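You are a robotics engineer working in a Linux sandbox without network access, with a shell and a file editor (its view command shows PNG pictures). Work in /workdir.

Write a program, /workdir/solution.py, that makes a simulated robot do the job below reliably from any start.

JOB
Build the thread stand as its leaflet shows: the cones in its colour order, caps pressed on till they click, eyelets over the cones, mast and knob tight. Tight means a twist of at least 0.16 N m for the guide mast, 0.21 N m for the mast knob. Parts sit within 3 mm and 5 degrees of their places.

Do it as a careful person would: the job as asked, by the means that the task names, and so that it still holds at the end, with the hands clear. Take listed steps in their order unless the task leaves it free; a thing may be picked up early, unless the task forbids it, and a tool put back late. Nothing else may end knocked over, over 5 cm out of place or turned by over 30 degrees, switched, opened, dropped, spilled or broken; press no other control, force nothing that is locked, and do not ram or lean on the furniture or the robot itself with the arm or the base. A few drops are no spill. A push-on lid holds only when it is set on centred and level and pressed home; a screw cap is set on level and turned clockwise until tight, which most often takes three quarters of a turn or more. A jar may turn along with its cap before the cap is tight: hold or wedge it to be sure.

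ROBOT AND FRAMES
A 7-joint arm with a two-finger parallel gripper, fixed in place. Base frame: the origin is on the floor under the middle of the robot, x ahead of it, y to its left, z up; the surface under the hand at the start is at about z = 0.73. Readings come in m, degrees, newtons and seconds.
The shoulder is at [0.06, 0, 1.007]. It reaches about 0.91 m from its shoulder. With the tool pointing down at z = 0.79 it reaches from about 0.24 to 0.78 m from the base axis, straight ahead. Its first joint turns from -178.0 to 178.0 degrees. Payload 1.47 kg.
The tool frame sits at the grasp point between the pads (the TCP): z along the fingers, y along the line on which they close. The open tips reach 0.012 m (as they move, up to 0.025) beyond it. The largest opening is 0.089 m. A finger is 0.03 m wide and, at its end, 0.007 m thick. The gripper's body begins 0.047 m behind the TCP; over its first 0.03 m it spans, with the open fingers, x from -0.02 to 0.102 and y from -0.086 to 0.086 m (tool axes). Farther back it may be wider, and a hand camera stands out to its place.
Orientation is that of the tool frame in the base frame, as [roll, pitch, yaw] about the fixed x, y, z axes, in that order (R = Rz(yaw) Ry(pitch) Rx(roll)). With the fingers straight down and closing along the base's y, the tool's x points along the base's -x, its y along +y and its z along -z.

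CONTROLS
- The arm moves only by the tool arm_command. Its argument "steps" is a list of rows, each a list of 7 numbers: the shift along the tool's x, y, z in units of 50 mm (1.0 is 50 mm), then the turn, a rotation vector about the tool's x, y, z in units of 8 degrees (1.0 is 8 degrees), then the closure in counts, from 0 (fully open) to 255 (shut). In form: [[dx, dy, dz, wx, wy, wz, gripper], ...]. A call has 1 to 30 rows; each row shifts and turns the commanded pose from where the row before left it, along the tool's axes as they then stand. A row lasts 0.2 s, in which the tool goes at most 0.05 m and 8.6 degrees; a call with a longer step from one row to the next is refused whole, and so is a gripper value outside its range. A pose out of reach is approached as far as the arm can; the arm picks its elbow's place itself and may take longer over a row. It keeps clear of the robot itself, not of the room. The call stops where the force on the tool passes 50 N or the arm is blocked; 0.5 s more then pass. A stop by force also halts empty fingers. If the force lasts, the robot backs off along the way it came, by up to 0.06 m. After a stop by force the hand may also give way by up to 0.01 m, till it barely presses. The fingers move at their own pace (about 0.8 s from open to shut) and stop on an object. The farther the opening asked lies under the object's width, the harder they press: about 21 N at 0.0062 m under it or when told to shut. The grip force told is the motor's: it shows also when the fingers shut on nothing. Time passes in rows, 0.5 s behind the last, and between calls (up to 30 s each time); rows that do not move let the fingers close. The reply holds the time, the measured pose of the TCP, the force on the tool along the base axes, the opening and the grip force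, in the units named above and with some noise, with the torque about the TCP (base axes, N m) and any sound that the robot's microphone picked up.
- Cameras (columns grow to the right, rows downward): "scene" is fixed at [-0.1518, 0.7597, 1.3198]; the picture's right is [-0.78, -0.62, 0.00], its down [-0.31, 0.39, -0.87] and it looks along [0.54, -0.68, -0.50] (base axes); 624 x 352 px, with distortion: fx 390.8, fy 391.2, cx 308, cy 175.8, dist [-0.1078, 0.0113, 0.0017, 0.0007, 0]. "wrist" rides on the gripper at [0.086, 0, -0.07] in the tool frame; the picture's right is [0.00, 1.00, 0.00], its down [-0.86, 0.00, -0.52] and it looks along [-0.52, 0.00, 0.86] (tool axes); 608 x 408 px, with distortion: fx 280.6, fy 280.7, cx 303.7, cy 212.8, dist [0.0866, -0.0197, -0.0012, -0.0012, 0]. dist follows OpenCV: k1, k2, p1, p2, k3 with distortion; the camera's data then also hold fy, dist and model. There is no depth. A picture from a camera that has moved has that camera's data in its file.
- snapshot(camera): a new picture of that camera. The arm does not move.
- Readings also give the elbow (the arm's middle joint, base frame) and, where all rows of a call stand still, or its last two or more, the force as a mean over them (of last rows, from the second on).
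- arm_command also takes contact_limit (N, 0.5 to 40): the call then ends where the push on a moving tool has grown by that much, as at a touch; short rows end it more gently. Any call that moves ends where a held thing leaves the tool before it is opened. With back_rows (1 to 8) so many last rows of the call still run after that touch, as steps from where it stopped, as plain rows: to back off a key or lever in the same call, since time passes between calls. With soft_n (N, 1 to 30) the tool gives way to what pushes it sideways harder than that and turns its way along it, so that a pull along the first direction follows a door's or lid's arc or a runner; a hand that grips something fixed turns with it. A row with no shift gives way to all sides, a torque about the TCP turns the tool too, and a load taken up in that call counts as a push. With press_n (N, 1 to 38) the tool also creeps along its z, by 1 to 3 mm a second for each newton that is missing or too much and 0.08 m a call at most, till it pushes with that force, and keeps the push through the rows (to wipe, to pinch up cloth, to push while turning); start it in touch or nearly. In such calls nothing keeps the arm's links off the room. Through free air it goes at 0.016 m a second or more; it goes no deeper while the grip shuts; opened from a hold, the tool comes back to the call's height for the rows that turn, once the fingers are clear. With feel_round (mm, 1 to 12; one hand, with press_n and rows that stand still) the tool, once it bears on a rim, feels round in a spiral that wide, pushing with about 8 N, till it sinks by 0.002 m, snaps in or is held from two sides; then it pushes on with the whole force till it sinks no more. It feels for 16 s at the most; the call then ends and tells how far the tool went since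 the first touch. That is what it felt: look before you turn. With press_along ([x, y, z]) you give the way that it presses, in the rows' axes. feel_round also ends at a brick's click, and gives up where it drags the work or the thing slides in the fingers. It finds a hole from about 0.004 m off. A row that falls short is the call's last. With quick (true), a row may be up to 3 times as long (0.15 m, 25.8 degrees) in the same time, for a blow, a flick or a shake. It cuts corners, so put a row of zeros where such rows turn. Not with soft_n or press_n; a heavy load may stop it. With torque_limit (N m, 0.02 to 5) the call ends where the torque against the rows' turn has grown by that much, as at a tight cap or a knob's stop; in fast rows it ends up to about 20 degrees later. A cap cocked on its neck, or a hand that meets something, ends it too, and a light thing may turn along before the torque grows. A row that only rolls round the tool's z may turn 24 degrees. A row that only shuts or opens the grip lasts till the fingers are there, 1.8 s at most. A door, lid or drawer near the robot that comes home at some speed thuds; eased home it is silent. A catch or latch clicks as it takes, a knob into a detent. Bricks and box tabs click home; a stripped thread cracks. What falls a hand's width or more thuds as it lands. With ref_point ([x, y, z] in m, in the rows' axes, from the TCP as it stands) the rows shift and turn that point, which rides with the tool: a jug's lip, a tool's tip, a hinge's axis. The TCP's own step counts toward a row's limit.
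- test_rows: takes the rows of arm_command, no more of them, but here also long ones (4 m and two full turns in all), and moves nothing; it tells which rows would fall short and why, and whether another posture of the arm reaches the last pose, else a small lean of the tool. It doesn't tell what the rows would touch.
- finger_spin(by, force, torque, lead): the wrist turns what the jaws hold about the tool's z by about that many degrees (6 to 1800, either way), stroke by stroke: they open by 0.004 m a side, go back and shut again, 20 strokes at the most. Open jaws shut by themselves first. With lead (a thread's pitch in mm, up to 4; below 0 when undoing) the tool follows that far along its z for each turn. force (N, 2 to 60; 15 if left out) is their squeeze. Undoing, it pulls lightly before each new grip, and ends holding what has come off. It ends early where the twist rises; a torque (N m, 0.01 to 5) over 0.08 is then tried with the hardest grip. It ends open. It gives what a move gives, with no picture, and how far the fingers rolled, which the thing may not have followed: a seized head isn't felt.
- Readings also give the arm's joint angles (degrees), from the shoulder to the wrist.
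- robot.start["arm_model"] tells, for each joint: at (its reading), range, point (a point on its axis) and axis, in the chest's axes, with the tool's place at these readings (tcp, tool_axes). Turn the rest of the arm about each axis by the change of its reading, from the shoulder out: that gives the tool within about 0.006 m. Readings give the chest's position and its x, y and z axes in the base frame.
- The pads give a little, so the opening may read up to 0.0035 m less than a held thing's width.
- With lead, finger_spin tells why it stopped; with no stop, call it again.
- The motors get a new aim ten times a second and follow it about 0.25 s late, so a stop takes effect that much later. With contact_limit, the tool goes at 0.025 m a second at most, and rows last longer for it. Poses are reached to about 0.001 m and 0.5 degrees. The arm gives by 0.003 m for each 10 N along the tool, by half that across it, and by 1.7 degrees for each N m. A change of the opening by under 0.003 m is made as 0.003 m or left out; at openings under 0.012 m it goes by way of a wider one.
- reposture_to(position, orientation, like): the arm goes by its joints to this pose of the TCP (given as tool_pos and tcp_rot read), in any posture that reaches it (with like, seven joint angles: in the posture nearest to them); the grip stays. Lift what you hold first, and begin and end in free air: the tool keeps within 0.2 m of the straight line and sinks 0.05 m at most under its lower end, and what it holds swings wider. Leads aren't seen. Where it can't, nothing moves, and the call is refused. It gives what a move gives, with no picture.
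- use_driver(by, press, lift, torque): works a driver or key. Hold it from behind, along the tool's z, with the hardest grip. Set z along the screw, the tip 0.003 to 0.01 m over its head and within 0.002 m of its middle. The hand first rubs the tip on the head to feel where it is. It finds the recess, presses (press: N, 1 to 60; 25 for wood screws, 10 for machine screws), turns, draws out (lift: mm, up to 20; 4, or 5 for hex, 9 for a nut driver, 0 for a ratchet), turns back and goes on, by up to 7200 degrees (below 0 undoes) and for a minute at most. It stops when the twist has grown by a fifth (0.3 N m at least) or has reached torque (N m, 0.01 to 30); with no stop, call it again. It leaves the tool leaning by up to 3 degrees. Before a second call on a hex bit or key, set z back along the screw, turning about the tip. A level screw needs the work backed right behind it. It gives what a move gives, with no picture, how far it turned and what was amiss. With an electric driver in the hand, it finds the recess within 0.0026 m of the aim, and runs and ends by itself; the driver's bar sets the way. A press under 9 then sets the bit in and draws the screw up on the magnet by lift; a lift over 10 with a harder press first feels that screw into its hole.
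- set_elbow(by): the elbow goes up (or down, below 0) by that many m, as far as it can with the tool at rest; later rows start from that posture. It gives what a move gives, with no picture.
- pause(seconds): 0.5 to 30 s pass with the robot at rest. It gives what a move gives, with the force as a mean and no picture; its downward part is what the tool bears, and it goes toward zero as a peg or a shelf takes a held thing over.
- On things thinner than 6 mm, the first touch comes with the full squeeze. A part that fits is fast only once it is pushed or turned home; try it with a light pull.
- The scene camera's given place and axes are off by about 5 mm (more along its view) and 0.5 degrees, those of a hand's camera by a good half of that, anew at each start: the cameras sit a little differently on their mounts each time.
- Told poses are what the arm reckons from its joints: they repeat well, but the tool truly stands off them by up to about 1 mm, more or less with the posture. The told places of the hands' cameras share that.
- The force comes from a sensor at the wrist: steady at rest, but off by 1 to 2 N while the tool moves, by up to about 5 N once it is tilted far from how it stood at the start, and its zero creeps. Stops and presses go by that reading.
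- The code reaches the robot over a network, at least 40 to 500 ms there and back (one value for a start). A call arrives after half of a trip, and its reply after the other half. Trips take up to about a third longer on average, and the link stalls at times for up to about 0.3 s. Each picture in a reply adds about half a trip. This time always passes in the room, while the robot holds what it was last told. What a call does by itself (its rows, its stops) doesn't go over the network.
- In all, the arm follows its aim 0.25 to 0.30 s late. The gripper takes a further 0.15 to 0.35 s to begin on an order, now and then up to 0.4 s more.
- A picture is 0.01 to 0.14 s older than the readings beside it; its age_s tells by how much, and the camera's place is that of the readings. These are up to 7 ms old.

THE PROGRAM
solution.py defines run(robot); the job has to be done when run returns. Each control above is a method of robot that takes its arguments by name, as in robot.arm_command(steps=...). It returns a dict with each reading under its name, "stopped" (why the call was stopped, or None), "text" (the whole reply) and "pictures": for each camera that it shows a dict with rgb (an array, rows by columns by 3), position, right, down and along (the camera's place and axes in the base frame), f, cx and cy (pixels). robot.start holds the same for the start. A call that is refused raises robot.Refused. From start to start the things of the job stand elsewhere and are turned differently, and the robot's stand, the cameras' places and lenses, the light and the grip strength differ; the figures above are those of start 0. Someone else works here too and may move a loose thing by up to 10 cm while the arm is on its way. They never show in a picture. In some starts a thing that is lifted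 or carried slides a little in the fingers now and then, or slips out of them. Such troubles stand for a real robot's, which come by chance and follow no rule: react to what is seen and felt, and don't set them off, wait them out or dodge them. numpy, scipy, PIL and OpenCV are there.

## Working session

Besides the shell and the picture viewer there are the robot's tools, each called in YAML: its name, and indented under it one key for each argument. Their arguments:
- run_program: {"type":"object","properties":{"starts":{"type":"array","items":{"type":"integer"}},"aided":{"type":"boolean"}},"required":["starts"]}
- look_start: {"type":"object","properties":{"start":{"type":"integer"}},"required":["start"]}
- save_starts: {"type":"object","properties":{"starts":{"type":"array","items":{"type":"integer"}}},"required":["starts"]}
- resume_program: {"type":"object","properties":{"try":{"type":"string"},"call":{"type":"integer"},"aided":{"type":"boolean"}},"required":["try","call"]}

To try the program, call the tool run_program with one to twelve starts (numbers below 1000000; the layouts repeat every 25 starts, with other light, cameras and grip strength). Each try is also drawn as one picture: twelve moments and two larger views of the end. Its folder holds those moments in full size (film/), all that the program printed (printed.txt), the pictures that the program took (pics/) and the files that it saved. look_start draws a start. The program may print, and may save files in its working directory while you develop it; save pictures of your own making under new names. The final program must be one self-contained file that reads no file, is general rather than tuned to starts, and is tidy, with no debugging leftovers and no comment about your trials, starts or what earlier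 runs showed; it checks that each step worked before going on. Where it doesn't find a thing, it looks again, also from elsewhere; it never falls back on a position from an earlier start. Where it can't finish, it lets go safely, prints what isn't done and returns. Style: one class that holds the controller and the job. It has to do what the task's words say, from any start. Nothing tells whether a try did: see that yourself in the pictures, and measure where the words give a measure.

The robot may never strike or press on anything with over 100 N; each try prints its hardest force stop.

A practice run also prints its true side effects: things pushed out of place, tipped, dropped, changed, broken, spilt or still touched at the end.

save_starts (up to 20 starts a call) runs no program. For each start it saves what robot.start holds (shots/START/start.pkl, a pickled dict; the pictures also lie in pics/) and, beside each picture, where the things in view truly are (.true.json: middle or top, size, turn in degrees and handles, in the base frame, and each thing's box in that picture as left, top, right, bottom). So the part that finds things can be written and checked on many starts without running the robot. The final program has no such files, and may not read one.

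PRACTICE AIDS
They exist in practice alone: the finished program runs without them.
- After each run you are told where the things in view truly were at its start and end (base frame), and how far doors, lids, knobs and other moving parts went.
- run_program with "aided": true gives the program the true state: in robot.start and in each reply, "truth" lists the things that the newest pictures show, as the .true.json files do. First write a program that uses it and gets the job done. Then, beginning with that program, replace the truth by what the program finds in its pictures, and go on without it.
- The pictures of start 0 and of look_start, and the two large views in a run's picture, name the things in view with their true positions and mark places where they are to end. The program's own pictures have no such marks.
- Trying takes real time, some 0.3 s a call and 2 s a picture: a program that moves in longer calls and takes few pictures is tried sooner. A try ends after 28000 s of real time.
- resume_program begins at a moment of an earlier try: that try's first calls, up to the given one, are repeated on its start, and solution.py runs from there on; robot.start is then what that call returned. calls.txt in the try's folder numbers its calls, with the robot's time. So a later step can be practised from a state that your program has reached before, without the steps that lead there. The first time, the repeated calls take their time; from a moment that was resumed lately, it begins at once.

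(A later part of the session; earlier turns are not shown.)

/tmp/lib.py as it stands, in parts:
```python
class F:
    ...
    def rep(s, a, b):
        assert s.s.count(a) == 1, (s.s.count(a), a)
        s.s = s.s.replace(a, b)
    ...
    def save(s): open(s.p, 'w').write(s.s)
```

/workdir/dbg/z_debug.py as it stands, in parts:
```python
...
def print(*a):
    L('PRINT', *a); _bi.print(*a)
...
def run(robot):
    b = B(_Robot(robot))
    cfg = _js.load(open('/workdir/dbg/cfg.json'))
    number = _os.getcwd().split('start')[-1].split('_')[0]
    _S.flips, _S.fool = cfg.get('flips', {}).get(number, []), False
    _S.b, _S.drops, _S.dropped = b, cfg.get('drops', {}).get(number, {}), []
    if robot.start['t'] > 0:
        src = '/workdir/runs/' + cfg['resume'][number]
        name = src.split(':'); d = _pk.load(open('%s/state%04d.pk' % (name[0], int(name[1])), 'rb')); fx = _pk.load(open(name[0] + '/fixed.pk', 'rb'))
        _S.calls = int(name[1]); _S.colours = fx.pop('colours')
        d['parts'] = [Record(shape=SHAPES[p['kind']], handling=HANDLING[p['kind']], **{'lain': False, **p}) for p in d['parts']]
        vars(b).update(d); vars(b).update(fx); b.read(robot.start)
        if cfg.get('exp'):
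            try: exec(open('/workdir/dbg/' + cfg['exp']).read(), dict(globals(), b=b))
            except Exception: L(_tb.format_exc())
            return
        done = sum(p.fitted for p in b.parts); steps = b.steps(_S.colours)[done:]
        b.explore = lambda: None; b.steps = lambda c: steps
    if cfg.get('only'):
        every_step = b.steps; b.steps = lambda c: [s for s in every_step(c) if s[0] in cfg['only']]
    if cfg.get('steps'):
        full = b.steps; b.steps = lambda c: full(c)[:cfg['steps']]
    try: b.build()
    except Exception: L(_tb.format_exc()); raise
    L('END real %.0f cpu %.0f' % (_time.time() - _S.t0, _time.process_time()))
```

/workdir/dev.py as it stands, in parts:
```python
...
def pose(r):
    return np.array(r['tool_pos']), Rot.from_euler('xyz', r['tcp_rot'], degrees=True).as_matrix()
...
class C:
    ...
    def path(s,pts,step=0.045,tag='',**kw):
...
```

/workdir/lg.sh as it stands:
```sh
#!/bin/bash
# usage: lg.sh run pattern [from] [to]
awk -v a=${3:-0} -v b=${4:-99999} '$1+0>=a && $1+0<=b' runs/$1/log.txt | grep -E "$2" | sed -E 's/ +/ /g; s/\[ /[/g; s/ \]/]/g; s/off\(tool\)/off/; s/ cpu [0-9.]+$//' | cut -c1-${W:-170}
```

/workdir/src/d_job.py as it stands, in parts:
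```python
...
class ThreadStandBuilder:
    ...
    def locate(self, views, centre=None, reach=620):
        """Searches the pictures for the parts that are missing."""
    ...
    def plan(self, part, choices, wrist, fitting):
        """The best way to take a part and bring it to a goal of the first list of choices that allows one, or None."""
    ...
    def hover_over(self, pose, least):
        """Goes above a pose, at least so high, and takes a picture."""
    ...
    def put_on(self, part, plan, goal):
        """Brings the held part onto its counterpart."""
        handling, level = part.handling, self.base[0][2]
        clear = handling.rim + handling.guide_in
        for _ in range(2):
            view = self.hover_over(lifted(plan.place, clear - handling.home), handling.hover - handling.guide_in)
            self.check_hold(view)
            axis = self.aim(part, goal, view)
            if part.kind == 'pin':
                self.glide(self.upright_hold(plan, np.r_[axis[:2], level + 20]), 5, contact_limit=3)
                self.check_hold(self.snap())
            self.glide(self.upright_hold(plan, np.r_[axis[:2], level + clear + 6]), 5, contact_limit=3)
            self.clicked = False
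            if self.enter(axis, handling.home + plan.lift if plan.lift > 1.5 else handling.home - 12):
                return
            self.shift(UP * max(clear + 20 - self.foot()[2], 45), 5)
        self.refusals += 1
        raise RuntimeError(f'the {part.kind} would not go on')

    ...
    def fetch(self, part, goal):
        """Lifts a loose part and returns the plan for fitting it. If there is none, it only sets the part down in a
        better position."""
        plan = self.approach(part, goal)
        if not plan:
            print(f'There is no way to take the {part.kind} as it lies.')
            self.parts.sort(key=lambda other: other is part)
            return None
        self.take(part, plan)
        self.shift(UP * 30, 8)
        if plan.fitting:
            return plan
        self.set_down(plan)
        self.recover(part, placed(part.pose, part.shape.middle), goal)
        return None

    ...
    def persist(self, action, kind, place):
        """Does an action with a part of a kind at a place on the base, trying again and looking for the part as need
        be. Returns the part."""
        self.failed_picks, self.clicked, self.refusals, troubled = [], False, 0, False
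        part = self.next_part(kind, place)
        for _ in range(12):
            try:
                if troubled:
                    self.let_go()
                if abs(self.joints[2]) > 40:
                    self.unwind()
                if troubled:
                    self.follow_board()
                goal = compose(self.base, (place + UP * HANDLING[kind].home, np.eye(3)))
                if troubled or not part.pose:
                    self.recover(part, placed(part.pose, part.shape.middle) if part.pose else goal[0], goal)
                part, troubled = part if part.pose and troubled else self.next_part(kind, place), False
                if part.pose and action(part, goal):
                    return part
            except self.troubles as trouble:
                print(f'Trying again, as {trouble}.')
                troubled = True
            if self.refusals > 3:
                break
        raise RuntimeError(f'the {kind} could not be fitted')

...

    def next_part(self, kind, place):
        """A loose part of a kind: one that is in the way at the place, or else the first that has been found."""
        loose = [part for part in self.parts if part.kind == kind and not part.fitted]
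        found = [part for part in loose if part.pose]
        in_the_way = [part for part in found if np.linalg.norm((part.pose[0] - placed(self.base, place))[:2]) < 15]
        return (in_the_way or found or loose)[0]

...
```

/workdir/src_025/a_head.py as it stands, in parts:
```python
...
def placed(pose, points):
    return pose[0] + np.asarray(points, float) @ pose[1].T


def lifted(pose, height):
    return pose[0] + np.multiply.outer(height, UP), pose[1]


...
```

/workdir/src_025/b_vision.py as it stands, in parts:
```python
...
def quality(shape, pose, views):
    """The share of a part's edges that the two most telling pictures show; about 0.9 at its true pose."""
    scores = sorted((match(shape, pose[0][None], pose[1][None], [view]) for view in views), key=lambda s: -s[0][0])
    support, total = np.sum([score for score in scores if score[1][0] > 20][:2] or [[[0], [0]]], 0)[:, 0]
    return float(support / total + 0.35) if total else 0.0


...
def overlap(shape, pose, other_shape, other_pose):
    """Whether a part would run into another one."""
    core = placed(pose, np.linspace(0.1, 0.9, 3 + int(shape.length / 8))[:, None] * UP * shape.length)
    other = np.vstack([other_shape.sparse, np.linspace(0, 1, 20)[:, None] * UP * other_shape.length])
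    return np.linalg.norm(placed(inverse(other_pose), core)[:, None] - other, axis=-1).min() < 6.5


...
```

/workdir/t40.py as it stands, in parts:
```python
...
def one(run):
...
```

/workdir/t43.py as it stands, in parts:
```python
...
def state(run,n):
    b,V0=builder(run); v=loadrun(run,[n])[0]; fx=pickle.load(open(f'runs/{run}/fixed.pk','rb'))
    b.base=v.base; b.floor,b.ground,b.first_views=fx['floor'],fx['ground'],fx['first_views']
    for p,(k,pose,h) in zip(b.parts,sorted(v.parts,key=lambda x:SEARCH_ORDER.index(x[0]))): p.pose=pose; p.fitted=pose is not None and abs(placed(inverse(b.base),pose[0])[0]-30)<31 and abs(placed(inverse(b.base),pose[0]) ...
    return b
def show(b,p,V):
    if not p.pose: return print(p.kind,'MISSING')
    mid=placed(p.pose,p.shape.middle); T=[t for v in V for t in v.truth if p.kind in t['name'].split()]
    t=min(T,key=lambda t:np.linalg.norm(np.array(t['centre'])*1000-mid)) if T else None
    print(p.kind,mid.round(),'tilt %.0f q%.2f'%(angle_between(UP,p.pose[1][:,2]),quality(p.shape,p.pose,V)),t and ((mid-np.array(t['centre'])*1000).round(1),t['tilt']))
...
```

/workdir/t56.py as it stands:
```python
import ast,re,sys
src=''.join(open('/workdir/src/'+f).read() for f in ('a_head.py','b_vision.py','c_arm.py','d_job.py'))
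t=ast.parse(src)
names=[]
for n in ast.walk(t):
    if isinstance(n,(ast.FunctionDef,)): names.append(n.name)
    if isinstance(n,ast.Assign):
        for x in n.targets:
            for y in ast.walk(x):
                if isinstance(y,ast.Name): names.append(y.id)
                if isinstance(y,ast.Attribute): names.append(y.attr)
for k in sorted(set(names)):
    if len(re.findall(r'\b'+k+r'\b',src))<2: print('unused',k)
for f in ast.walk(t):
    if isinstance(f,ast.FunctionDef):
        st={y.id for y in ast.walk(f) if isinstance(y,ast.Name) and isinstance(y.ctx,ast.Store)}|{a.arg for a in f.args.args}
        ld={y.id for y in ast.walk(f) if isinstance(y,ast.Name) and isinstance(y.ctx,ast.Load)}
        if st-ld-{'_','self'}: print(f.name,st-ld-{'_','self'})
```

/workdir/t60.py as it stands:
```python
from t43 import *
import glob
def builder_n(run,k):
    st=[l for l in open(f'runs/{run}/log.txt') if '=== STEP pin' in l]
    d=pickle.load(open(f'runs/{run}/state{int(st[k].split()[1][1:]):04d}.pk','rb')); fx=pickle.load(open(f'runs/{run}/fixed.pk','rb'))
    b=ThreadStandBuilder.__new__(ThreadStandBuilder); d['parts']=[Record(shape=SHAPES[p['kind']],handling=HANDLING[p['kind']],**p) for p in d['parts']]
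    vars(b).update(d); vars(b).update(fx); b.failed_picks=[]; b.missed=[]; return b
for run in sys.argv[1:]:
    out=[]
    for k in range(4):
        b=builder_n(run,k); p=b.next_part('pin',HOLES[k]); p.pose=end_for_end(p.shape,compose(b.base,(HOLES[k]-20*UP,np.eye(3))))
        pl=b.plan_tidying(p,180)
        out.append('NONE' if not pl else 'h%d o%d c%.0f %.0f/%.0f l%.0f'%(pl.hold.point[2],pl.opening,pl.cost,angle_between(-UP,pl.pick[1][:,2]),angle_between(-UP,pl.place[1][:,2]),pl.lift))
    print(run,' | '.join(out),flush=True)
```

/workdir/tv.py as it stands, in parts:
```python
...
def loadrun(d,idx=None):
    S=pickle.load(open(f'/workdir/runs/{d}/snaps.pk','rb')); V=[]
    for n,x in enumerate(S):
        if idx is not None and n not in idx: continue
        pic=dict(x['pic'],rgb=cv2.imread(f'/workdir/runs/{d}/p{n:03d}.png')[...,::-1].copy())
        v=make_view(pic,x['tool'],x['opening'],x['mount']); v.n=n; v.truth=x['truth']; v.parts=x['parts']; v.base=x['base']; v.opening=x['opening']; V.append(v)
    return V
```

```bash
cd /workdir && sed -n 60,75p src/b_vision.py; sed -n 161,182p src/b_vision.py; sed -n 395,419p src/b_vision.py; sed -n 480,542p src/b_vision.py; W=100 ./lg.sh 026_start0 "snap |RECOVER " 463 484;  W=100 ./lg.sh 026_start0 "snap |RECOVER " 917 938
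```

```text
def remount(view, mount):
    view.eye, view.axes = compose(view.told, mount)


def covered(views, parts):
    """The views without the pixels that these parts cover."""
    copies = [Record(**{**vars(view), 'free': view.free.copy()}) for view in views]
    for view in copies:
        for part in parts:
            for points in np.array_split(placed(part.pose, part.shape.sparse), 12 if part.kind == 'guide' else 1):
                points = points[(points - view.eye) @ view.axes[:, 2] > 20]
                if len(points):
                    cv2.fillConvexPoly(view.free, cv2.convexHull(project(view, points).astype(np.int32)), 0)
    return copies


def match(shape, positions, rotations, views, gap=0.0):
    """For each pose, how much edge the pictures bear out (less what they lack), and how much is in view."""
    support, total = np.zeros(len(positions)), np.zeros(len(positions))
    for view in views:
        rows = np.nonzero(np.abs(project(view, positions + rotations @ shape.middle) - view.centre).max(1) <
                          view.centre[0] + (100 if shape.profile else 1e9))[0]
        for part in np.array_split(rows, len(rows) // 2000 + 1) if len(rows) else ():
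            points, normals, lengths, kinds = contour(shape, positions[part], rotations[part], view.eye)
            pose, mark = np.nonzero(lengths)
            points, normals = points[pose, mark], normals[pose, mark]
            least = np.maximum(gap, shape.fuzz * (kinds[mark, None] == PAINT))
            shift = normals * np.maximum((points - view.eye) @ view.axes[:, 2:] * 1.5 / view.f, least)
            inner, outer = project(view, points - shift), project(view, points + shift)
            weight = lengths[pose, mark] * sample(view.free, outer, cv2.INTER_NEAREST)
            image = layer(view, shape.paint)
            fit = contrast(sample(image, inner), sample(image, outer), kinds[mark])
            shown = np.bincount(pose, weight, len(part))
            support[part] += np.maximum(np.bincount(pose, weight * (fit - 0.35), len(part)), -0.1 * shown)
            total[part] += shown
    return support, total


def guesses(kind, views, spots, ground):
    """Families of poses in which a part could be resting on these spots, by what the pictures show."""
    shape = SHAPES[kind]
    masks = [cv2.dilate(paint_mask(kind, view, spots), np.ones((17, 17) if kind in COLOURS else (3, 3), np.uint8))
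             for view in views]

    def shown(points):
        votes, chances = np.sum([sample(np.dstack([mask, view.free]), project(view, points), cv2.INTER_NEAREST)
                                 for mask, view in zip(masks, views)], 0, int).T
        return points[votes >= np.clip(chances - 1, 1, 2)]

    if shape.paint == 'steel':
        return [every(spots + shape.middle, np.eye(3)[None], shape)]
    if kind == 'guide':
        tops = np.vstack([shown(spots + UP * lift) for lift in (20, 32)])
        return [every(tops - shape.middle, turned(np.arange(0, 360, 4)[:, None] * UP), shape)]
    standing = shown(spots + shape.middle)
    sides = facing(resting_axes(kind, 15 if kind in COLOURS else 30))
    lying = shown(spots + UP * depth_below_middle(shape, sides[0]))[::3 if shape.radius > 20 else 1]
    sideways = every(lying, sides, shape)
    if kind in COLOURS:
        sideways = lay_down(shape, np.repeat(lying, len(sides), 0), unit(sideways[1][:, :, 2] * [1, 1, 0]), ground)
    return [every(standing, np.eye(3)[None], shape), every(standing, facing(-UP[None]), shape), sideways]


def fallen_rods(kind, views, level, ground, allowed):
    """Poses of a steel part that lies along one of the straight edges in the pictures."""
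    ends = np.vstack([straight_lines(view, level) for view in views])
    ends = ends[allowed(ends.mean(1))]
    along = unit(ends[:, 1] - ends[:, 0])
    steps = np.stack(np.meshgrid(np.arange(-60, 61, 12), np.arange(-12, 13, 4)), -1).reshape(-1, 2)
    middles = (ends.mean(1)[:, None] + steps @ np.stack([along, np.cross(UP, along)], 1)).reshape(-1, 3)
    return [lay_down(SHAPES[kind], middles, np.repeat(along, len(steps), 0) * way, ground)
            for way in ((1, -1) if kind == 'mast' else (1,))]


def overlap(shape, pose, other_shape, other_pose):
    """Whether a part would run into another one."""
    core = placed(pose, np.linspace(0.1, 0.9, 3 + int(shape.length / 8))[:, None] * UP * shape.length)
    other = np.vstack([other_shape.sparse, np.linspace(0, 1, 20)[:, None] * UP * other_shape.length])
    return np.linalg.norm(placed(inverse(other_pose), core)[:, None] - other, axis=-1).min() < 6.5


def merit(shape, positions, rotations, views, gap=0.0):
    """The share of edges that the pictures bear out, which counts for less where little of the part is in view."""
    support, total = match(shape, positions, rotations, views, gap)
    return support / (total + 6 * shape.radius + shape.length)


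def apart(shape, poses, views, wanted):
    """The best of these poses that leave room for each other."""
    chosen = []
    for pose in sorted(poses, key=lambda pose: -merit(shape, *spun(pose, [0.0]), views)[0]):
        if len(chosen) < wanted and not any(overlap(shape, pose, shape, other) for other in chosen):
            chosen.append(pose)
    return chosen


def search(shape, views, families, wanted, taken, earlier=()):
    """The best matches among the guessed poses that leave room for the parts taken and for each other.
    What the earlier pictures show as well belongs to the surroundings."""
    found = []
    for positions, rotations in families:
        support = merit(shape, positions, rotations, views, 2.5)
        order = np.argsort(-support)[:3000]
        if earlier:
            before, seen = match(shape, positions[order], rotations[order], earlier, 2.5)
            support[order] -= (before / (seen + 20) + 0.1).clip(0)
            order = order[np.argsort(-support[order])]
        tried = []
        for k in order[support[order] > 0][:600]:
            pose = positions[k], rotations[k]
            if len(tried) >= 2 * wanted + 3:
                break
            if any(np.linalg.norm(placed(pose, shape.middle) - middle) < 10 + shape.radius / 2 and
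                   np.sum(pose[1] * rotation) > 2.4 for middle, rotation in tried):
                continue
            if not any(overlap(shape, pose, *other) for other in taken):
                tried.append((placed(pose, shape.middle), pose[1]))
                swing = min(15.0, 300 / np.ptp(shape.sparse, axis=0).max())
                lean = swing * (0.5 if abs(pose[1][2, 2]) < 0.9 or shape.length < 30 else 0.0)
                pose = climb(shape, pose, views, [3, 3, 1.5, lean, lean, swing], rounds=5, count=100)
                grade = quality(shape, pose, views)
                if grade > 0.5 and (not earlier or quality(shape, pose, earlier) < grade - 0.2):
                    found.append(pose)
    return apart(shape, found, views, wanted)


 463 c215 snap 38 [368.2 -187.7 795.9] wrist 111 J [54 -58 -97 138 -44 58 92]
 463 c215 hold pin moved [-0.9 -0.2 -2.3] [0. 0.4 0.] [378. -133.7 782.1] err [-0. -0.7 2.1] tilt 90
 472 c219 RECOVER pin [378.7 -134. 755.]
 475 c222 snap 39 [361.2 -157.8 989.1] wrist 80 J [34 -44 -49 136 -32 78 130]
 480 c224 snap 40 [406.6 -145.8 989.6] wrist 180 J [62 -57 -61 128 -47 90 42]
 484 c226 snap 41 [381.5 -104.5 989.6] wrist 280 J [74 -79 -54 133 -56 107 -46]
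 917 c457 snap 86 [378.3 -140.9 796.5] wrist 294 J [63 -35 -100 142 -20 48 -109]
 917 c457 hold pin moved [-0.1 -0.4 -0.] [0. 0. -0.] [377.9 -134.8 781.3] err [0.9 -0.8 0.3] tilt 89
 926 c461 RECOVER pin [378.3 -134.6 754.2]
 929 c464 snap 87 [382.3 -106.7 989.3] wrist 280 J [31 -36 -41 137 -24 73 -78]
 934 c466 snap 88 [405.4 -146.1 990.1] wrist 180 J [9 -22 -28 132 -11 68 10]
 938 c468 snap 89 [360. -157.7 990.4] wrist 80 J [-13 -27 -13 138 -6 68 106]
```

```bash
cd /workdir && cat > t63.py <<'E'
from t43 import *
for run,idx,c in (('026_start0',[39,40,41],(378.7,-134,740)),('026_start0',[87,88,89],(378.3,-134.6,740))):
    b=state(run,idx[0]); V=loadrun(run,idx); miss=[p for p in b.parts if not p.pose]
    b.locate(V,np.array(c),170)
    for p in miss: show(b,p,V)
E
python3 t63.py; cat > /tmp/p.py <<'E'
import sys; sys.path.insert(0,'/workdir/dbg')
from lib import F
f=F('/workdir/src/b_vision.py')
f.rep('''def overlap(shape, pose, other_shape, other_pose):
    """Whether a part would run into another one."""''','''def overlap(shape, pose, other_shape, other_pose, least=6.5):
    """Whether a part would run into another one, which is to keep so far off its axis at least."""''')
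f.rep("axis=-1).min() < 6.5","axis=-1).min() < least")
f.rep("""                if grade > 0.5 and (not earlier or quality(shape, pose, earlier) < grade - 0.2):
""","""                if (grade > 0.5 and (not earlier or quality(shape, pose, earlier) < grade - 0.2) and
                        not any(overlap(shape, pose, *other, 3.5) for other in taken)):
""")
f.save()
E
python3 /tmp/p.py; python3 t63.py
```

```text
pin [552.  43. 833.] tilt 0 q0.92 (array([-12.5, 239.9,  23. ]), 0)
pin [552.  43. 832.] tilt 0 q0.94 (array([-13.2, 240.1,  22.1]), 0)
pin [ 383. -136.  744.] tilt 90 q0.90 (array([ 1.5, -2.5, -0.8]), 90)
pin [ 381. -134.  744.] tilt 90 q0.92 (array([-1.9, -1.4, -1.1]), 90)
```

```bash
cd /workdir && cat > /tmp/p.py <<'E'
import sys; sys.path.insert(0,'/workdir/dbg')
from lib import F
f=F('/workdir/src/d_job.py')
f.rep("""            print(f'There is no way to take the {part.kind} as it lies.')
            self.parts.sort(key=lambda other: other is part)
            return None
""","""            self.parts.sort(key=lambda other: other is part)
            if self.next_part(part.kind, goal[0]) is not part:
                return None
            self.missed.append((part.shape, part.pose))
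            raise RuntimeError(f'there is no way to take the {part.kind} as it lies')
""")
f.rep("""        \"\"\"Lifts a loose part and returns the plan for fitting it. If there is none, it only sets the part down in a
        better position.\"\"\"""","""        \"\"\"Lifts a loose part and returns the plan for fitting it. If there is none, it only sets the part down in a
        better position, or leaves it for later.\"\"\"""")
f.rep("part = self.next_part(kind, place)","part = self.next_part(kind, placed(self.base, place))")
f.rep("else self.next_part(kind, place), False","else self.next_part(kind, goal[0]), False")
f.rep("""    def next_part(self, kind, place):
        \"\"\"A loose part of a kind: one that is in the way at the place, or else the first that has been found.\"\"\"""","""    def next_part(self, kind, axis):
        \"\"\"A loose part of a kind: one that is in the way on this axis, or else the first that has been found.\"\"\"""")
f.rep("(part.pose[0] - placed(self.base, place))[:2]","(part.pose[0] - axis)[:2]")
f.rep("""        for _ in range(2):
            view = self.hover_over(lifted(plan.place""","""        for _ in range(1 if part.kind == 'pin' and part.lain else 2):  # Pecking tips a pin that is held aslant.
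            view = self.hover_over(lifted(plan.place""")
f.save()
E
python3 /tmp/p.py; sed -i 's/b.next_part(.pin.,HOLES\[k\])/b.next_part("pin",placed(b.base,HOLES[k]))/' t60.py; ./mk.sh; awk 'length>120' src/*.py; python3 t56.py; for s in 1 8 9; do echo "-- $s"; W=150 ./lg.sh 026_start$s "DROP|PRINT|RECOVERED|TIDY|guide swing|rose to"; done; W=150 ./lg.sh 026_start6 "DROP|guide swing|rose to";  W=150 ./lg.sh 026_start11 "guide swing|rose to"
```

```text
2086 solution.py
unused __init__
-- 1
 185 c76 . finger_spin [358.4 500.1 930.4] F [-0.6 0.3 0.2] Tz 0.01 o38.4 fingers rolled: 10.0 strokes: 2 stopped: the twist at the wrist rose to the 
 300 c148 PRINT A pin is upside down and has to be turned over.
 300 c148 plan TIDY pin cost 32.4 pick [526.1 63.4 870.7 231.6 59.8 27.9] place [507.1 85.1 761.1 244.9 -12. -20.8] lift 8.5 lean -114 open 29
 338 c169 RECOVERED pin [151.2 479.5 743.6] err [0.2 1.5 -1.4] tilt 89.2/90 
 432 c224 PRINT A pin is upside down and has to be turned over.
 432 c224 plan TIDY pin cost 31.7 pick [524.1 65.7 870.7 139.3 27.9 -59.8] place [506.6 20. 761.1 160. 0. 24.] lift 8.5 lean -114 open 29
 470 c245 RECOVERED pin [482.8 169.7 745.5] err [1.8 -3.3 0.5] tilt 90.4/90 
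 483 c252 plan TIDY pin cost 27.6 pick [498.9 20. 765.4 161.4 -0. 0.] place [555.9 18.6 765.4 141.4 0. 0.] lift 0.1 lean -90 open 29
 486 c255 plan TIDY pin cost 25.5 pick [499.4 20. 765.4 161.5 -0. 0.] place [555.9 18.6 765.3 141.4 0. 0.] lift 0.2 lean -90 open 29
 516 c273 RECOVERED pin [546.5 197. 745.8] err [4.5 2. 0.8] tilt 86.7/90 
1172 c675 DROP guide at row 8 of 9
1179 c676 PRINT Trying again, as the guide slipped out of the fingers.
1219 c695 guide swing 40.15 [138, 139] q0.25 [(-45.0, 158)]
1219 c695 RECOVERED guide [238.3 390.6 758.] err [0.3 -0.4 2.] tilt 159.1/158 
1234 c700 plan TIDY guide cost 37.3 pick [395.3 67.3 780.3 337.9 32. -31.8] place [478.8 82.3 809.9 237.7 37.9 45.2] lift 0.0 lean 114 open 45
1243 c703 plan TIDY guide cost 34.7 pick [395.4 67.3 780.3 337.9 31.7 -31.5] place [478.8 82.3 809.9 237.7 37.9 45.2] lift 0.0 lean 114 open 45
1280 c721 RECOVERED guide [121.8 475.9 750.] err [-0.2 -0.1 1.] tilt 0.2/0 
1322 c747 guide swing -0.91 [150] q0.51 [(-45.0, 3)]
1331 c752 guide swing 0.20 [151, 152] q0.90 [(-45.0, 3)]
1439 c812 guide swing -0.23 [157] q0.60 [(-45.0, 1)]
1462 c818 . finger_spin [357.6 500.2 984.9] F [0.1 0.3 -0.9] Tz 0.01 o44.4 fingers rolled: 20.0 strokes: 2 stopped: the twist at the wrist rose to the
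1468 c822 guide swing 1.90 [158] q0.61 [(-43.0, 0)]
1486 c832 guide swing 0.44 [159] q0.61 [(-45.0, 0)]
1487 c834 PRINT The thread stand is built.
-- 8
 182 c76 . finger_spin [607.2 100.3 930.] F [0. -0.2 0.] Tz -0.01 o38.4 fingers rolled: 10.0 strokes: 2 stopped: the twist at the wrist rose to the to
 731 c420 plan TIDY cap cost 34.8 pick [701.8 50.2 764.1 216.8 0. -0.] place [483.1 44.5 760.6 105.5 -35. -60.6] lift 4.3 lean 90 open 45
 737 c423 plan TIDY cap cost 34.2 pick [701.7 50.2 764.1 216.6 0. -0.] place [483.1 44.5 760.6 105.5 -35. -60.6] lift 4.3 lean 90 open 45
 774 c441 RECOVERED cap [415.3 332. 750.3] err [0.3 -1. 2.3] tilt 1.3/0 
 826 c479 DROP guide at row 8 of 9
 832 c480 PRINT Trying again, as the guide slipped out of the fingers.
 873 c499 guide swing 40.74 [101, 102] q0.25 [(-89.0, 39)]
 896 c512 RECOVERED guide NOT FOUND [('thread guide', array([563., 102., 926.]), 39)]
 924 c524 guide swing 41.79 [112, 113] q0.25 [(-89.0, 39)]
 948 c536 RECOVERED guide NOT FOUND [('thread guide', array([563., 102., 926.]), 39)]
 980 c550 guide swing 41.25 [123, 124] q0.25 [(-89.0, 39)]
1004 c564 RECOVERED guide [563.6 101.8 927.1] err [0.6 -0.2 1.1] tilt 39.5/39 
1022 c569 plan TIDY guide cost 8.0 pick [529.9 11.1 959.1 169.7 0.3 -21.3] place [478.3 37.8 764.6 172.2 -9. 15.6] lift 3.4 lean -18 open 45
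1029 c572 plan TIDY guide cost 6.1 pick [528.3 11.1 958.6 169.6 0.3 -27.3] place [476.8 37.8 765. 172.2 -6. 10.4] lift 2.0 lean -12 open 45
1068 c591 RECOVERED guide [410.4 276.2 751.2] err [0.4 0.2 2.2] tilt 0.5/0 
1101 c613 guide swing 44.64 [141] q0.53 [(-90.0, 3)]
1110 c618 guide swing 0.41 [142, 143] q0.90 [(-90.0, 3)]
1216 c678 guide swing 0.27 [148] q0.61 [(-90.0, 1)]
1238 c684 . finger_spin [607.5 100.1 984.3] F [0.9 -0.4 0.4] Tz 0.01 o44.3 fingers rolled: 20.0 strokes: 2 stopped: the twist at the wrist rose to the
1243 c688 guide swing 0.02 [149] q0.61 [(-90.0, 0)]
1245 c690 PRINT The thread stand is built.
-- 9
 197 c74 . finger_spin [658.3 100.8 930.3] F [-0.2 0.2 -0.3] Tz -0.01 o38.9 fingers rolled: 27.0 strokes: 2 stopped: the twist at the wrist rose to th
 423 c200 PRINT Trying again, as the seat slipped out of the fingers.
 454 c214 RECOVERED seat [596.9 -104.9 751.4] err [-0.1 0.1 0.4] tilt 4.0/0 
 966 c496 guide swing 1.18 [97] q0.26 [(-89.0, 3)]
 977 c501 guide swing 1.24 [98, 99] q0.92 [(-89.0, 3)]
 996 c512 DROP knob at row 16 of 25
1004 c513 PRINT Trying again, as the knob slipped out of the fingers.
1043 c527 RECOVERED knob [694. -8.4 753.2] tilt 5.2 
1053 c533 plan TIDY knob cost 10.8 pick [634.2 -0.8 771.6 176.9 -0. 0.] place [489.2 32.5 771.5 177.5 0. 0.] lift 0.0 lean 0 open 38
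1061 c536 plan TIDY knob cost 9.1 pick [634.2 -0.8 771.6 176.9 -0. 0.] place [489.2 32.5 771.5 177.5 0. 0.] lift 0.0 lean 0 open 38
1102 c554 RECOVERED knob [472.9 263.9 748.3] tilt 1.8 
1218 c613 guide swing 1.19 [117] q0.60 [(-89.0, 1)]
1237 c623 guide swing 0.34 [118] q0.61 [(-90.0, 1)]
1261 c629 . finger_spin [657.4 100. 983.2] F [0.7 0.3 -0.2] Tz -0.01 o43.9 fingers rolled: 10.0 strokes: 2 stopped: the twist at the wrist rose to the
1267 c633 guide swing 1.76 [119] q0.61 [(-88.0, 0)]
1286 c643 guide swing 0.58 [120] q0.61 [(-89.0, 0)]
1288 c645 PRINT The thread stand is built.
 188 c78 . finger_spin [607.3 99.3 931.1] F [-0.4 0.9 -0.1] Tz 0.0 o38.8 fingers rolled: 1.0 strokes: 2 stopped: the twist at the wrist rose to the to
 844 c479 guide swing -51.74 [91] q0.25 [(-90.0, 3)]
 854 c484 guide swing 0.25 [92, 93] q0.88 [(-90.0, 3)]
 873 c495 DROP knob at row 23 of 30
 964 c542 guide swing -0.25 [97] q0.61 [(-90.0, 1)]
 992 c548 . finger_spin [606.1 100.2 987.6] F [-0.5 0.1 -1.7] Tz 0.0 o44.4 fingers rolled: 54.0 strokes: 2 stopped: the twist at the wrist rose to the
 997 c552 guide swing -0.52 [98] q0.59 [(-90.0, 0)]
 206 c76 . finger_spin [465.3 465.2 929.4] F [0.2 0.4 -0.2] Tz 0.0 o38.9 fingers rolled: 1.0 strokes: 2 stopped: the twist at the wrist rose to the to
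 950 c472 guide swing -0.06 [89] q0.39 [(-46.0, 3)]
 961 c477 guide swing -1.31 [90, 91] q0.91 [(-46.0, 3)]
1133 c560 guide swing -3.03 [102] q0.60 [(-48.0, 1)]
1152 c570 guide swing 0.40 [103] q0.59 [(-45.0, 1)]
1178 c576 . finger_spin [464.7 464.6 984.1] F [0.3 0.3 -0.4] Tz 0.01 o44.5 fingers rolled: 20.0 strokes: 2 stopped: the twist at the wrist rose to the
1185 c580 guide swing 3.15 [104] q0.60 [(-42.0, 0)]
1204 c590 guide swing 0.45 [105] q0.59 [(-45.0, 0)]
```

```bash
cd /workdir && sed -n 1,60p t40.py
```

```text
# offline survey on saved runs
from tv import *
import re,multiprocessing as mp
def builder(run):
    log=open(f'runs/{run}/log.txt').read()
    head=log.split('calib mount')[0]; n=len(re.findall(r' snap \d+',head))
    V=loadrun(run,range(n-6,n))
    b=ThreadStandBuilder.__new__(ThreadStandBuilder)
    b.base=(V[0].base[0].copy(),V[0].base[1]); b.base[0][2]=764; b.mount=I0; b.held=None; b.missed=[]; b.first_views=[]; b.stands=[]
    b.parts=[Record(kind=kind, shape=SHAPES[kind], handling=HANDLING[kind], pose=None, fitted=False) for kind in SEARCH_ORDER for _ in range(4 if kind in ('cap', 'seat', 'pin') else 1)]
    b.calibrate(V,1.0); b.mat,b.leaflet=match_mat(b.base,V),match_leaflet(b.base,V); b.chart()
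    return b,V
def one(run):
    try: b,V=builder(run)
    except Exception as e: return f'{run} skip {e!r}'[:100]
    t=time.process_time(); b.locate(V)
    out=[]
    for p in b.parts:
        if not p.pose: out.append(f'{p.kind} MISSING'); continue
        l=placed(inverse(b.base),p.pose[0]); q=quality(p.shape,p.pose,V); s,T=match(p.shape,p.pose[0][None],p.pose[1][None],V)
        if p.kind=='pin':
            ok=abs(l[0]-68)<4 and min(abs(l[1]+201+46*k) for k in range(4))<4
            out.append('%s%.2f/%.2f'%('' if ok else 'BAD%s'%l.round(),q,s[0]/T[0]+0.35))
        elif q<0.85 or p.pose[1][2,2]<0.97: out.append('%s q%.2f t%.0f %s'%(p.kind,q,angle_between(UP,p.pose[1][:,2]),l.round()))
    return f'{run} cpu {time.process_time()-t:.0f} '+' '.join(out)
if __name__=='__main__':
    runs=sys.argv[1:] or [os.path.basename(d) for d in sorted(glob.glob('runs/01[2-9]_*')+glob.glob('runs/0[2-9]*')) if os.path.exists(d+'/snaps.pk') and 'calib mount' in open(d+'/log.txt').read()]
    with mp.Pool(2) as P:
        for r in P.imap(one,runs): print(r,flush=True)
```

```bash
cd /workdir; W=400 ./lg.sh 026_start11 "." 1150 1210
```

```text
1152 c570 snap 103 [416.4 415.9 1096.9] wrist 176 J [71 17 -28 76 8 89 -1]
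1152 c570 guide swing 0.40 [103] q0.59 [(-45.0, 1)]
1160 c573 . 7r [464.1 464.8 984.6] F [0.4 0.4 -0.3] Tz 0.01 o45.6
1165 c575 . 9r [465. 464.6 984.2] F [1.1 0.9 -0.2] Tz -0.02 o28.8 stopped in row 7: the torque grew by the amount asked
1178 c576 . finger_spin [464.7 464.6 984.1] F [0.3 0.3 -0.4] Tz 0.01 o44.5 fingers rolled: 20.0 strokes: 2 stopped: the twist at the wrist rose to the torque asked for
1185 c580 snap 104 [416. 416.4 1097.2] wrist 176 J [70 17 -26 76 7 89 0]
1185 c580 guide swing 3.15 [104] q0.60 [(-42.0, 0)]
1192 c583 . 8r [349.3 486.8 964.6] F [0.5 0.4 -0.2] Tz 0.01 o44.8
1195 c585 . 3r [350.7 492.8 964.6] F [2.6 -0.3 -0.2] Tz 0.29 o17.9
1204 c590 snap 105 [415.9 415.9 1097.] wrist 175 J [69 16 -25 76 7 89 0]
1204 c590 guide swing 0.45 [105] q0.59 [(-45.0, 0)]
1206 c592 snap 106 [416.1 415.8 1141.8] wrist 175 J [69 20 -28 64 9 98 -1]
1206 c592 sits knob True [463.8 464.4 968.9] tilt 0.0 q1.00
1206 c592 PRINT The thread stand is built.
1210 c594 . 5r [416.4 415.8 1181.6] F [0. 0.3 -0.6] Tz 0.01 o88.8
```

```bash
cd /workdir && time python3 t40.py $(ls runs | grep -E "^(019|026)_") 2>&1 | cut -c1-220
```

```text
Still running in the background as job /tmp/bash_jobs.1000/d125d6a2d18d (pid 12420).
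```

```bash
cd /workdir && cat src/c_arm.py; sed -n 1,60p src/b_vision.py; grep -n "#" src/*.py | grep -v "# ----" | cut -c1-170
```

```text
# ---------------------------------------------------------------- the arm

def tool_axes(bearing, lean):
    """Orientations in which the camera looks along a bearing and the hand leans the same way."""
    return turned(np.multiply.outer(bearing, UP)) @ turned(np.multiply.outer(lean, [0.0, 1.0, 0.0])) @ TOOL_DOWN


def to_polar(positions, rotations):
    """Tool poses as radius, azimuth, height, the camera's bearing against the azimuth, and the lean (x, y)."""
    arm = positions - SHOULDER
    swing = facing(-rotations[..., 2])
    bearing = heading(-(np.swapaxes(swing, -1, -2) @ rotations)[..., 0])
    return np.stack([np.hypot(arm[..., 0], arm[..., 1]), heading(arm), arm[..., 2], (bearing - heading(arm)) % 360,
                     *rotation_vector(swing).T[:2]], -1)


def from_polar(rows):
    radius, azimuth, height, wrist, lean_x, lean_y = rows.T
    return (SHOULDER + radius[:, None] * level_axes(azimuth) + height[:, None] * UP,
            turned(np.c_[lean_x, lean_y, 0 * lean_x]) @ tool_axes(azimuth + wrist, 0.0))


def wrist_of(positions, rotations):
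    return to_polar(positions, rotations)[..., 3]


def arm_frames(arm, joints):
    """For rows of joint angles: a point on each joint's axis, these axes, and the tool's poses."""
    shift, rotation = np.zeros((len(joints), 3)), np.tile(np.eye(3), (len(joints), 1, 1))
    points, axes = [], []
    for point, axis, change in zip(arm.points, arm.axes, (joints - arm.at).T):
        points.append(shift + rotation @ point)
        axes.append(rotation @ axis)
        rotation = rotation @ turned(change[:, None] * axis)
        shift = points[-1] - rotation @ point
    return np.stack(points, 1), np.stack(axes, 1), (shift + rotation @ arm.tool[0], rotation @ arm.tool[1])


def solve_arm(arm, positions, rotations):
    """Joint angles for tool poses with the elbow up, the joints' places, and which poses are well within reach."""
    polar = to_polar(positions, rotations)
    joints = np.tile([0, 10, 0, 100, 0, 70, 0.0], (len(polar), 1))
    joints[:, 0], joints[:, 6] = polar[:, 1], 180 - polar[:, 3]
    for _ in range(16):
        points, axes, (tcp, tool) = arm_frames(arm, joints)
        miss = np.c_[(positions - tcp) / 300, np.radians(rotation_vector(rotations @ tool.transpose(0, 2, 1)))]
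        effect = np.concatenate([np.cross(axes, tcp[:, None] - points) / 300, axes], 2)
        effect[:, 2] = 0
        step = effect @ np.linalg.solve(effect.transpose(0, 2, 1) @ effect + 1e-3 * np.eye(6), miss[..., None])
        joints += np.degrees(step[..., 0]).clip(-20, 20)
    within = ((joints > arm.ranges[:, 0] + 6) & (joints < arm.ranges[:, 1] - 6)).all(1)
    return joints, points, within & (np.abs(miss).max(1) < 0.003) & (joints[:, 3] > 38) & (joints[:, 5] > 20)


# ---------------------------------------------------------------- the fixed things

def match_base(views):
    """The base's pose from two of its holes and its outline, or None."""
    z = TABLE_Z + MAT_THICKNESS + BASE_THICKNESS
    positions, rotations = [], []
    for view in views:
        dots = on_level(view, dark_dots(view, z, 12.2), z)
        for first, second in np.argwhere(np.abs(np.linalg.norm(dots[:, None] - dots, axis=-1) - 76) < 7):
            rotation = turned(UP * (heading(dots[first] - dots[second]) - 90))
            positions += [dots[first] - rotation @ hole for hole in HOLES[:3]]
            rotations += [rotation] * 3
    if not positions:
        return None
    positions, rotations = np.array(positions), np.array(rotations)
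    best = np.argmax(match(BASE, positions, rotations, views, 2.5)[0] + match(PLATE, positions, rotations, views, 5)[0])
    pose = climb(BASE, (positions[best], rotations[best]), views, [1.5, 1.5, 4, 0, 0, 1])
    outline, shown = match(PLATE, pose[0][None], pose[1][None], views, 4)
    return pose if quality(BASE, pose, views) > 0.8 and shown[0] > 330 and outline[0] > 0.4 * shown[0] else None


def match_shift(things, views):
    """The motion along the table that fits these pairs of shape and pose clearly better to the pictures, or None."""
    random, centre, best = np.random.default_rng(0), things[0][1][0], np.zeros(3)
    for k in range(8):
        count, spread = (200, 0.5 ** (k + 1)) if k else (4000, 1.0)
        moves = np.vstack([np.zeros(3), best, best + random.normal(size=(count, 3)) * [22, 22, 2.5] * spread])
        turns = turned(moves[:, 2:] * UP)
        shifts = centre + moves * [1, 1, 0] - turns @ centre
        support = sum(match(shape, shifts + turns @ pose[0], turns @ pose[1], views, 4 * 0.7 ** k)[0]
                      for shape, pose in things)
        best = moves[support.argmax()]
    return (shifts[support.argmax()], turns[support.argmax()]) if support.max() > 1.3 * support[0] + 50 else None


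def match_mat(base, views):
    """Points on the mat's top, from the four edges round the base."""
    centre, distances, reaches = np.array([-55, 0, -BASE_THICKNESS]), np.arange(100, 520.0), []
    for rotation in spun(base, [0, 90, 180, 270])[1]:
        support, _ = match(MAT_EDGE, placed(base, centre) + distances[:, None] * rotation[:, 0],
                           np.tile(rotation, (len(distances), 1, 1)), views)
        reaches.append(distances[np.convolve(support, [1, 2, 3, 2, 1], 'same').argmax()])
    return placed(base, box_points(centre - [*reaches[2:], 0], centre + [*reaches[:2], 0], 1.4))


def match_leaflet(base, views):
    grid = np.stack(np.meshgrid(range(80, 240, 8), range(-160, 161, 10), range(-24, 25, 3)), -1).reshape(-1, 3)
    positions = placed(base, np.c_[grid[:, :2], np.full(len(grid), -BASE_THICKNESS - MAT_THICKNESS)])
    rotations = turned(grid[:, 2:] * UP) @ base[1]
    best = match(LEAFLET, positions, rotations, views, 5)[0].argmax()
    return climb(LEAFLET, (positions[best], rotations[best]), views, [5, 5, 0, 0, 0, 2])


def read_colours(leaflet, view):
    """The cones' colours from left to right in the leaflet's picture, or None where it is not plain to see."""
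    pixels = project(view, placed(leaflet, LEAFLET_CONES))
    free = sample(view.free, pixels, cv2.INTER_NEAREST) > 0
    sideways = {colour: LEAFLET_CONES[free & (sample(layer(view, colour)[..., 3], pixels) > 1.5), 1]
                for colour in COLOURS}
    if min(len(ys) for ys in sideways.values()) < 40:
        return None
    order = sorted(COLOURS, key=lambda colour: -np.median(sideways[colour]))
    return order if np.all(np.abs(np.diff([np.median(sideways[colour]) for colour in order]) + 19) < 7) else None


# ---------------------------------------------------------------- the hand

def fingertip(opening):
    """How far the fingers reach beyond the TCP."""
    return float(np.interp(opening, [28, 54, 70, 89], [23.5, 21.5, 17.5, 11.5]))


def finger_boxes(opening):
    tip, y = fingertip(opening), opening / 2
    knee = [np.interp(opening, [0, 28, 55, 89], v) for v in ([52, 65, 76, 88], [-40, -48, -55, -71])]
    boxes = [((-15, y, tip - 41), (15, y + 7, tip)), ((-10, y + 7, tip - 41), (10, y + 14, tip - 9)),
             ((-15, y, tip - 60), (15, y + 17, tip - 41))]
    for a, b in np.linspace((y + 17, tip - 43), knee, 5)[1:]:
        boxes.append(((-7, a - 12, b - 14), (7, a, b + 2)))
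    return [(np.multiply(low, (1, side, 1)), np.multiply(high, (1, side, 1)))
            for low, high in boxes for side in (-1, 1)]


HAND_BODY = np.vstack([
    box_points((-25, -53, -70), (25, 53, -47), 8), box_points((-31, -53, -110), (31, 53, -70), 10),
    box_points((-38, -53, -170), (40, 53, -110), 12), box_points((74, -14, -101), (109, 14, -66), 8),
    box_points((36, -6, -125), (76, 6, -100), 10), box_points((-59, -20, -123), (-34, 20, -83), 10),
    lathe_points([(-310, 80), (-220, 80), (-220, 56), (-170, 56)], 17)])


def hand_points(opening):
    return np.vstack([HAND_BODY] + [box_points(low, high, 8) for low, high in finger_boxes(opening)])


# ---------------------------------------------------------------- pictures

def make_view(picture, tool, opening, mount):
    """A picture without its distortion, with the camera's pose and the pixels that the fingers leave free."""
    f, centre = picture['f'], np.array([picture['cx'], picture['cy']])
    lens = np.array([[f, 0, centre[0]], [0, picture.get('fy', f), centre[1]], [0, 0, 1]])
    ideal = np.array([[f, 0, centre[0]], [0, f, centre[1]], [0, 0, 1]])
    size = picture['rgb'].shape[1::-1]
    maps = cv2.initUndistortRectifyMap(lens, np.array(picture.get('dist', np.zeros(5)), float), None, ideal, size,
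                                       cv2.CV_32FC1)
    rgb = cv2.remap(picture['rgb'].astype(np.float32), *maps, cv2.INTER_CUBIC, borderMode=cv2.BORDER_REPLICATE)
    logs = np.log(rgb[::4, ::4].reshape(-1, 3).clip(0) + 10)
    tints = logs - logs.mean(1, keepdims=True)
    greys = tints[(np.abs(tints).max(1) < 0.11) & (logs.mean(1) > 4.3)]
    if len(greys) > 300:
        rgb = (rgb + 10) * np.exp(-np.median(greys, 0)) - 10
    axes = Rotation.from_matrix(np.array([picture['right'], picture['down'], picture['along']]).T).as_matrix()
    view = Record(rgb=rgb.clip(0, 255), f=f, centre=centre, told=(np.array(picture['position']) * 1000, axes),
                  tool=tool, layers={})
    remount(view, mount)
    view.free = ((maps[0] > 1) & (maps[0] < size[0] - 2) & (maps[1] > 1) & (maps[1] < size[1] - 2)).astype(np.uint8)
    for low, high in finger_boxes(opening):
        corners = project(view, placed(tool, box_points(low, high, 1000)))
        cv2.fillConvexPoly(view.free, cv2.convexHull(corners.astype(np.int32)), 0)
    view.free = cv2.erode(view.free, np.ones((5, 5), np.uint8), borderValue=0)
    return view


def remount(view, mount):
src/a_head.py:25:# Hue of each paint as (log R/G, log G/B), and the saturation below which a pixel is not that paint.
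src/a_head.py:29:# What a mark looks like, going outward: paint ends, paint begins, a dark hole ends, anything changes, nothing does.
src/a_head.py:31:# The edges of a turned body: a rim or a wall against the background, or a crease between two faces.
src/a_head.py:189:# From close by, every crease shows, while a part in the hand's shadow hardly shows its paint.
src/a_head.py:207:# The leaflet leans back from its lower edge. Its picture of the finished stand shows the cones in this patch.
src/a_head.py:213:# What the parts stand in or lie on at first, from the mat up.
src/a_head.py:254:# Twists to try in turn: the fingers of a weak gripper slip before the first. All are more than the job asks.
src/a_head.py:256:CATCH_DEPTH = 11.4  # A cap slides on less far than this before it clicks, and farther where there is no catch.
src/a_head.py:257:KNOB_FREE_TURN = 2040  # The knob runs this far before it begins to clamp the guide.
src/d_job.py:5:# Where the base is looked for: the arm's swing from where it starts, and the camera's bearing against the arm.
src/d_job.py:7:# Where the survey looks, in the base's frame: x, y, the camera's bearing, the hand's lean.
src/d_job.py:12:# Ways to take a part, from the safest down: the hand's clearance, how much wider than the part it opens, the least
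src/d_job.py:13:# bite, and how far off centre and askew the grip may be.
src/d_job.py:17:WORKSPACE = 630.0  # The hand stays this near the base to either side: a wall may stand at the table's end.
src/d_job.py:416:                if part.kind == 'pin' and last and abs(part.pose[1][2, 2]) < 0.9:  # A pin topples over its foot.
src/d_job.py:513:            if part.kind == 'guide' and goal[1][2, 2] < -0.9:  # It is turned over next, from the side of its hub.
src/d_job.py:515:            if part.kind == 'pin':  # It is taken by its top next, which is easiest on the robot's side.
src/d_job.py:834:        for _ in range(1 if part.kind == 'pin' and part.lain else 2):  # Pecking tips a pin that is held aslant.
```

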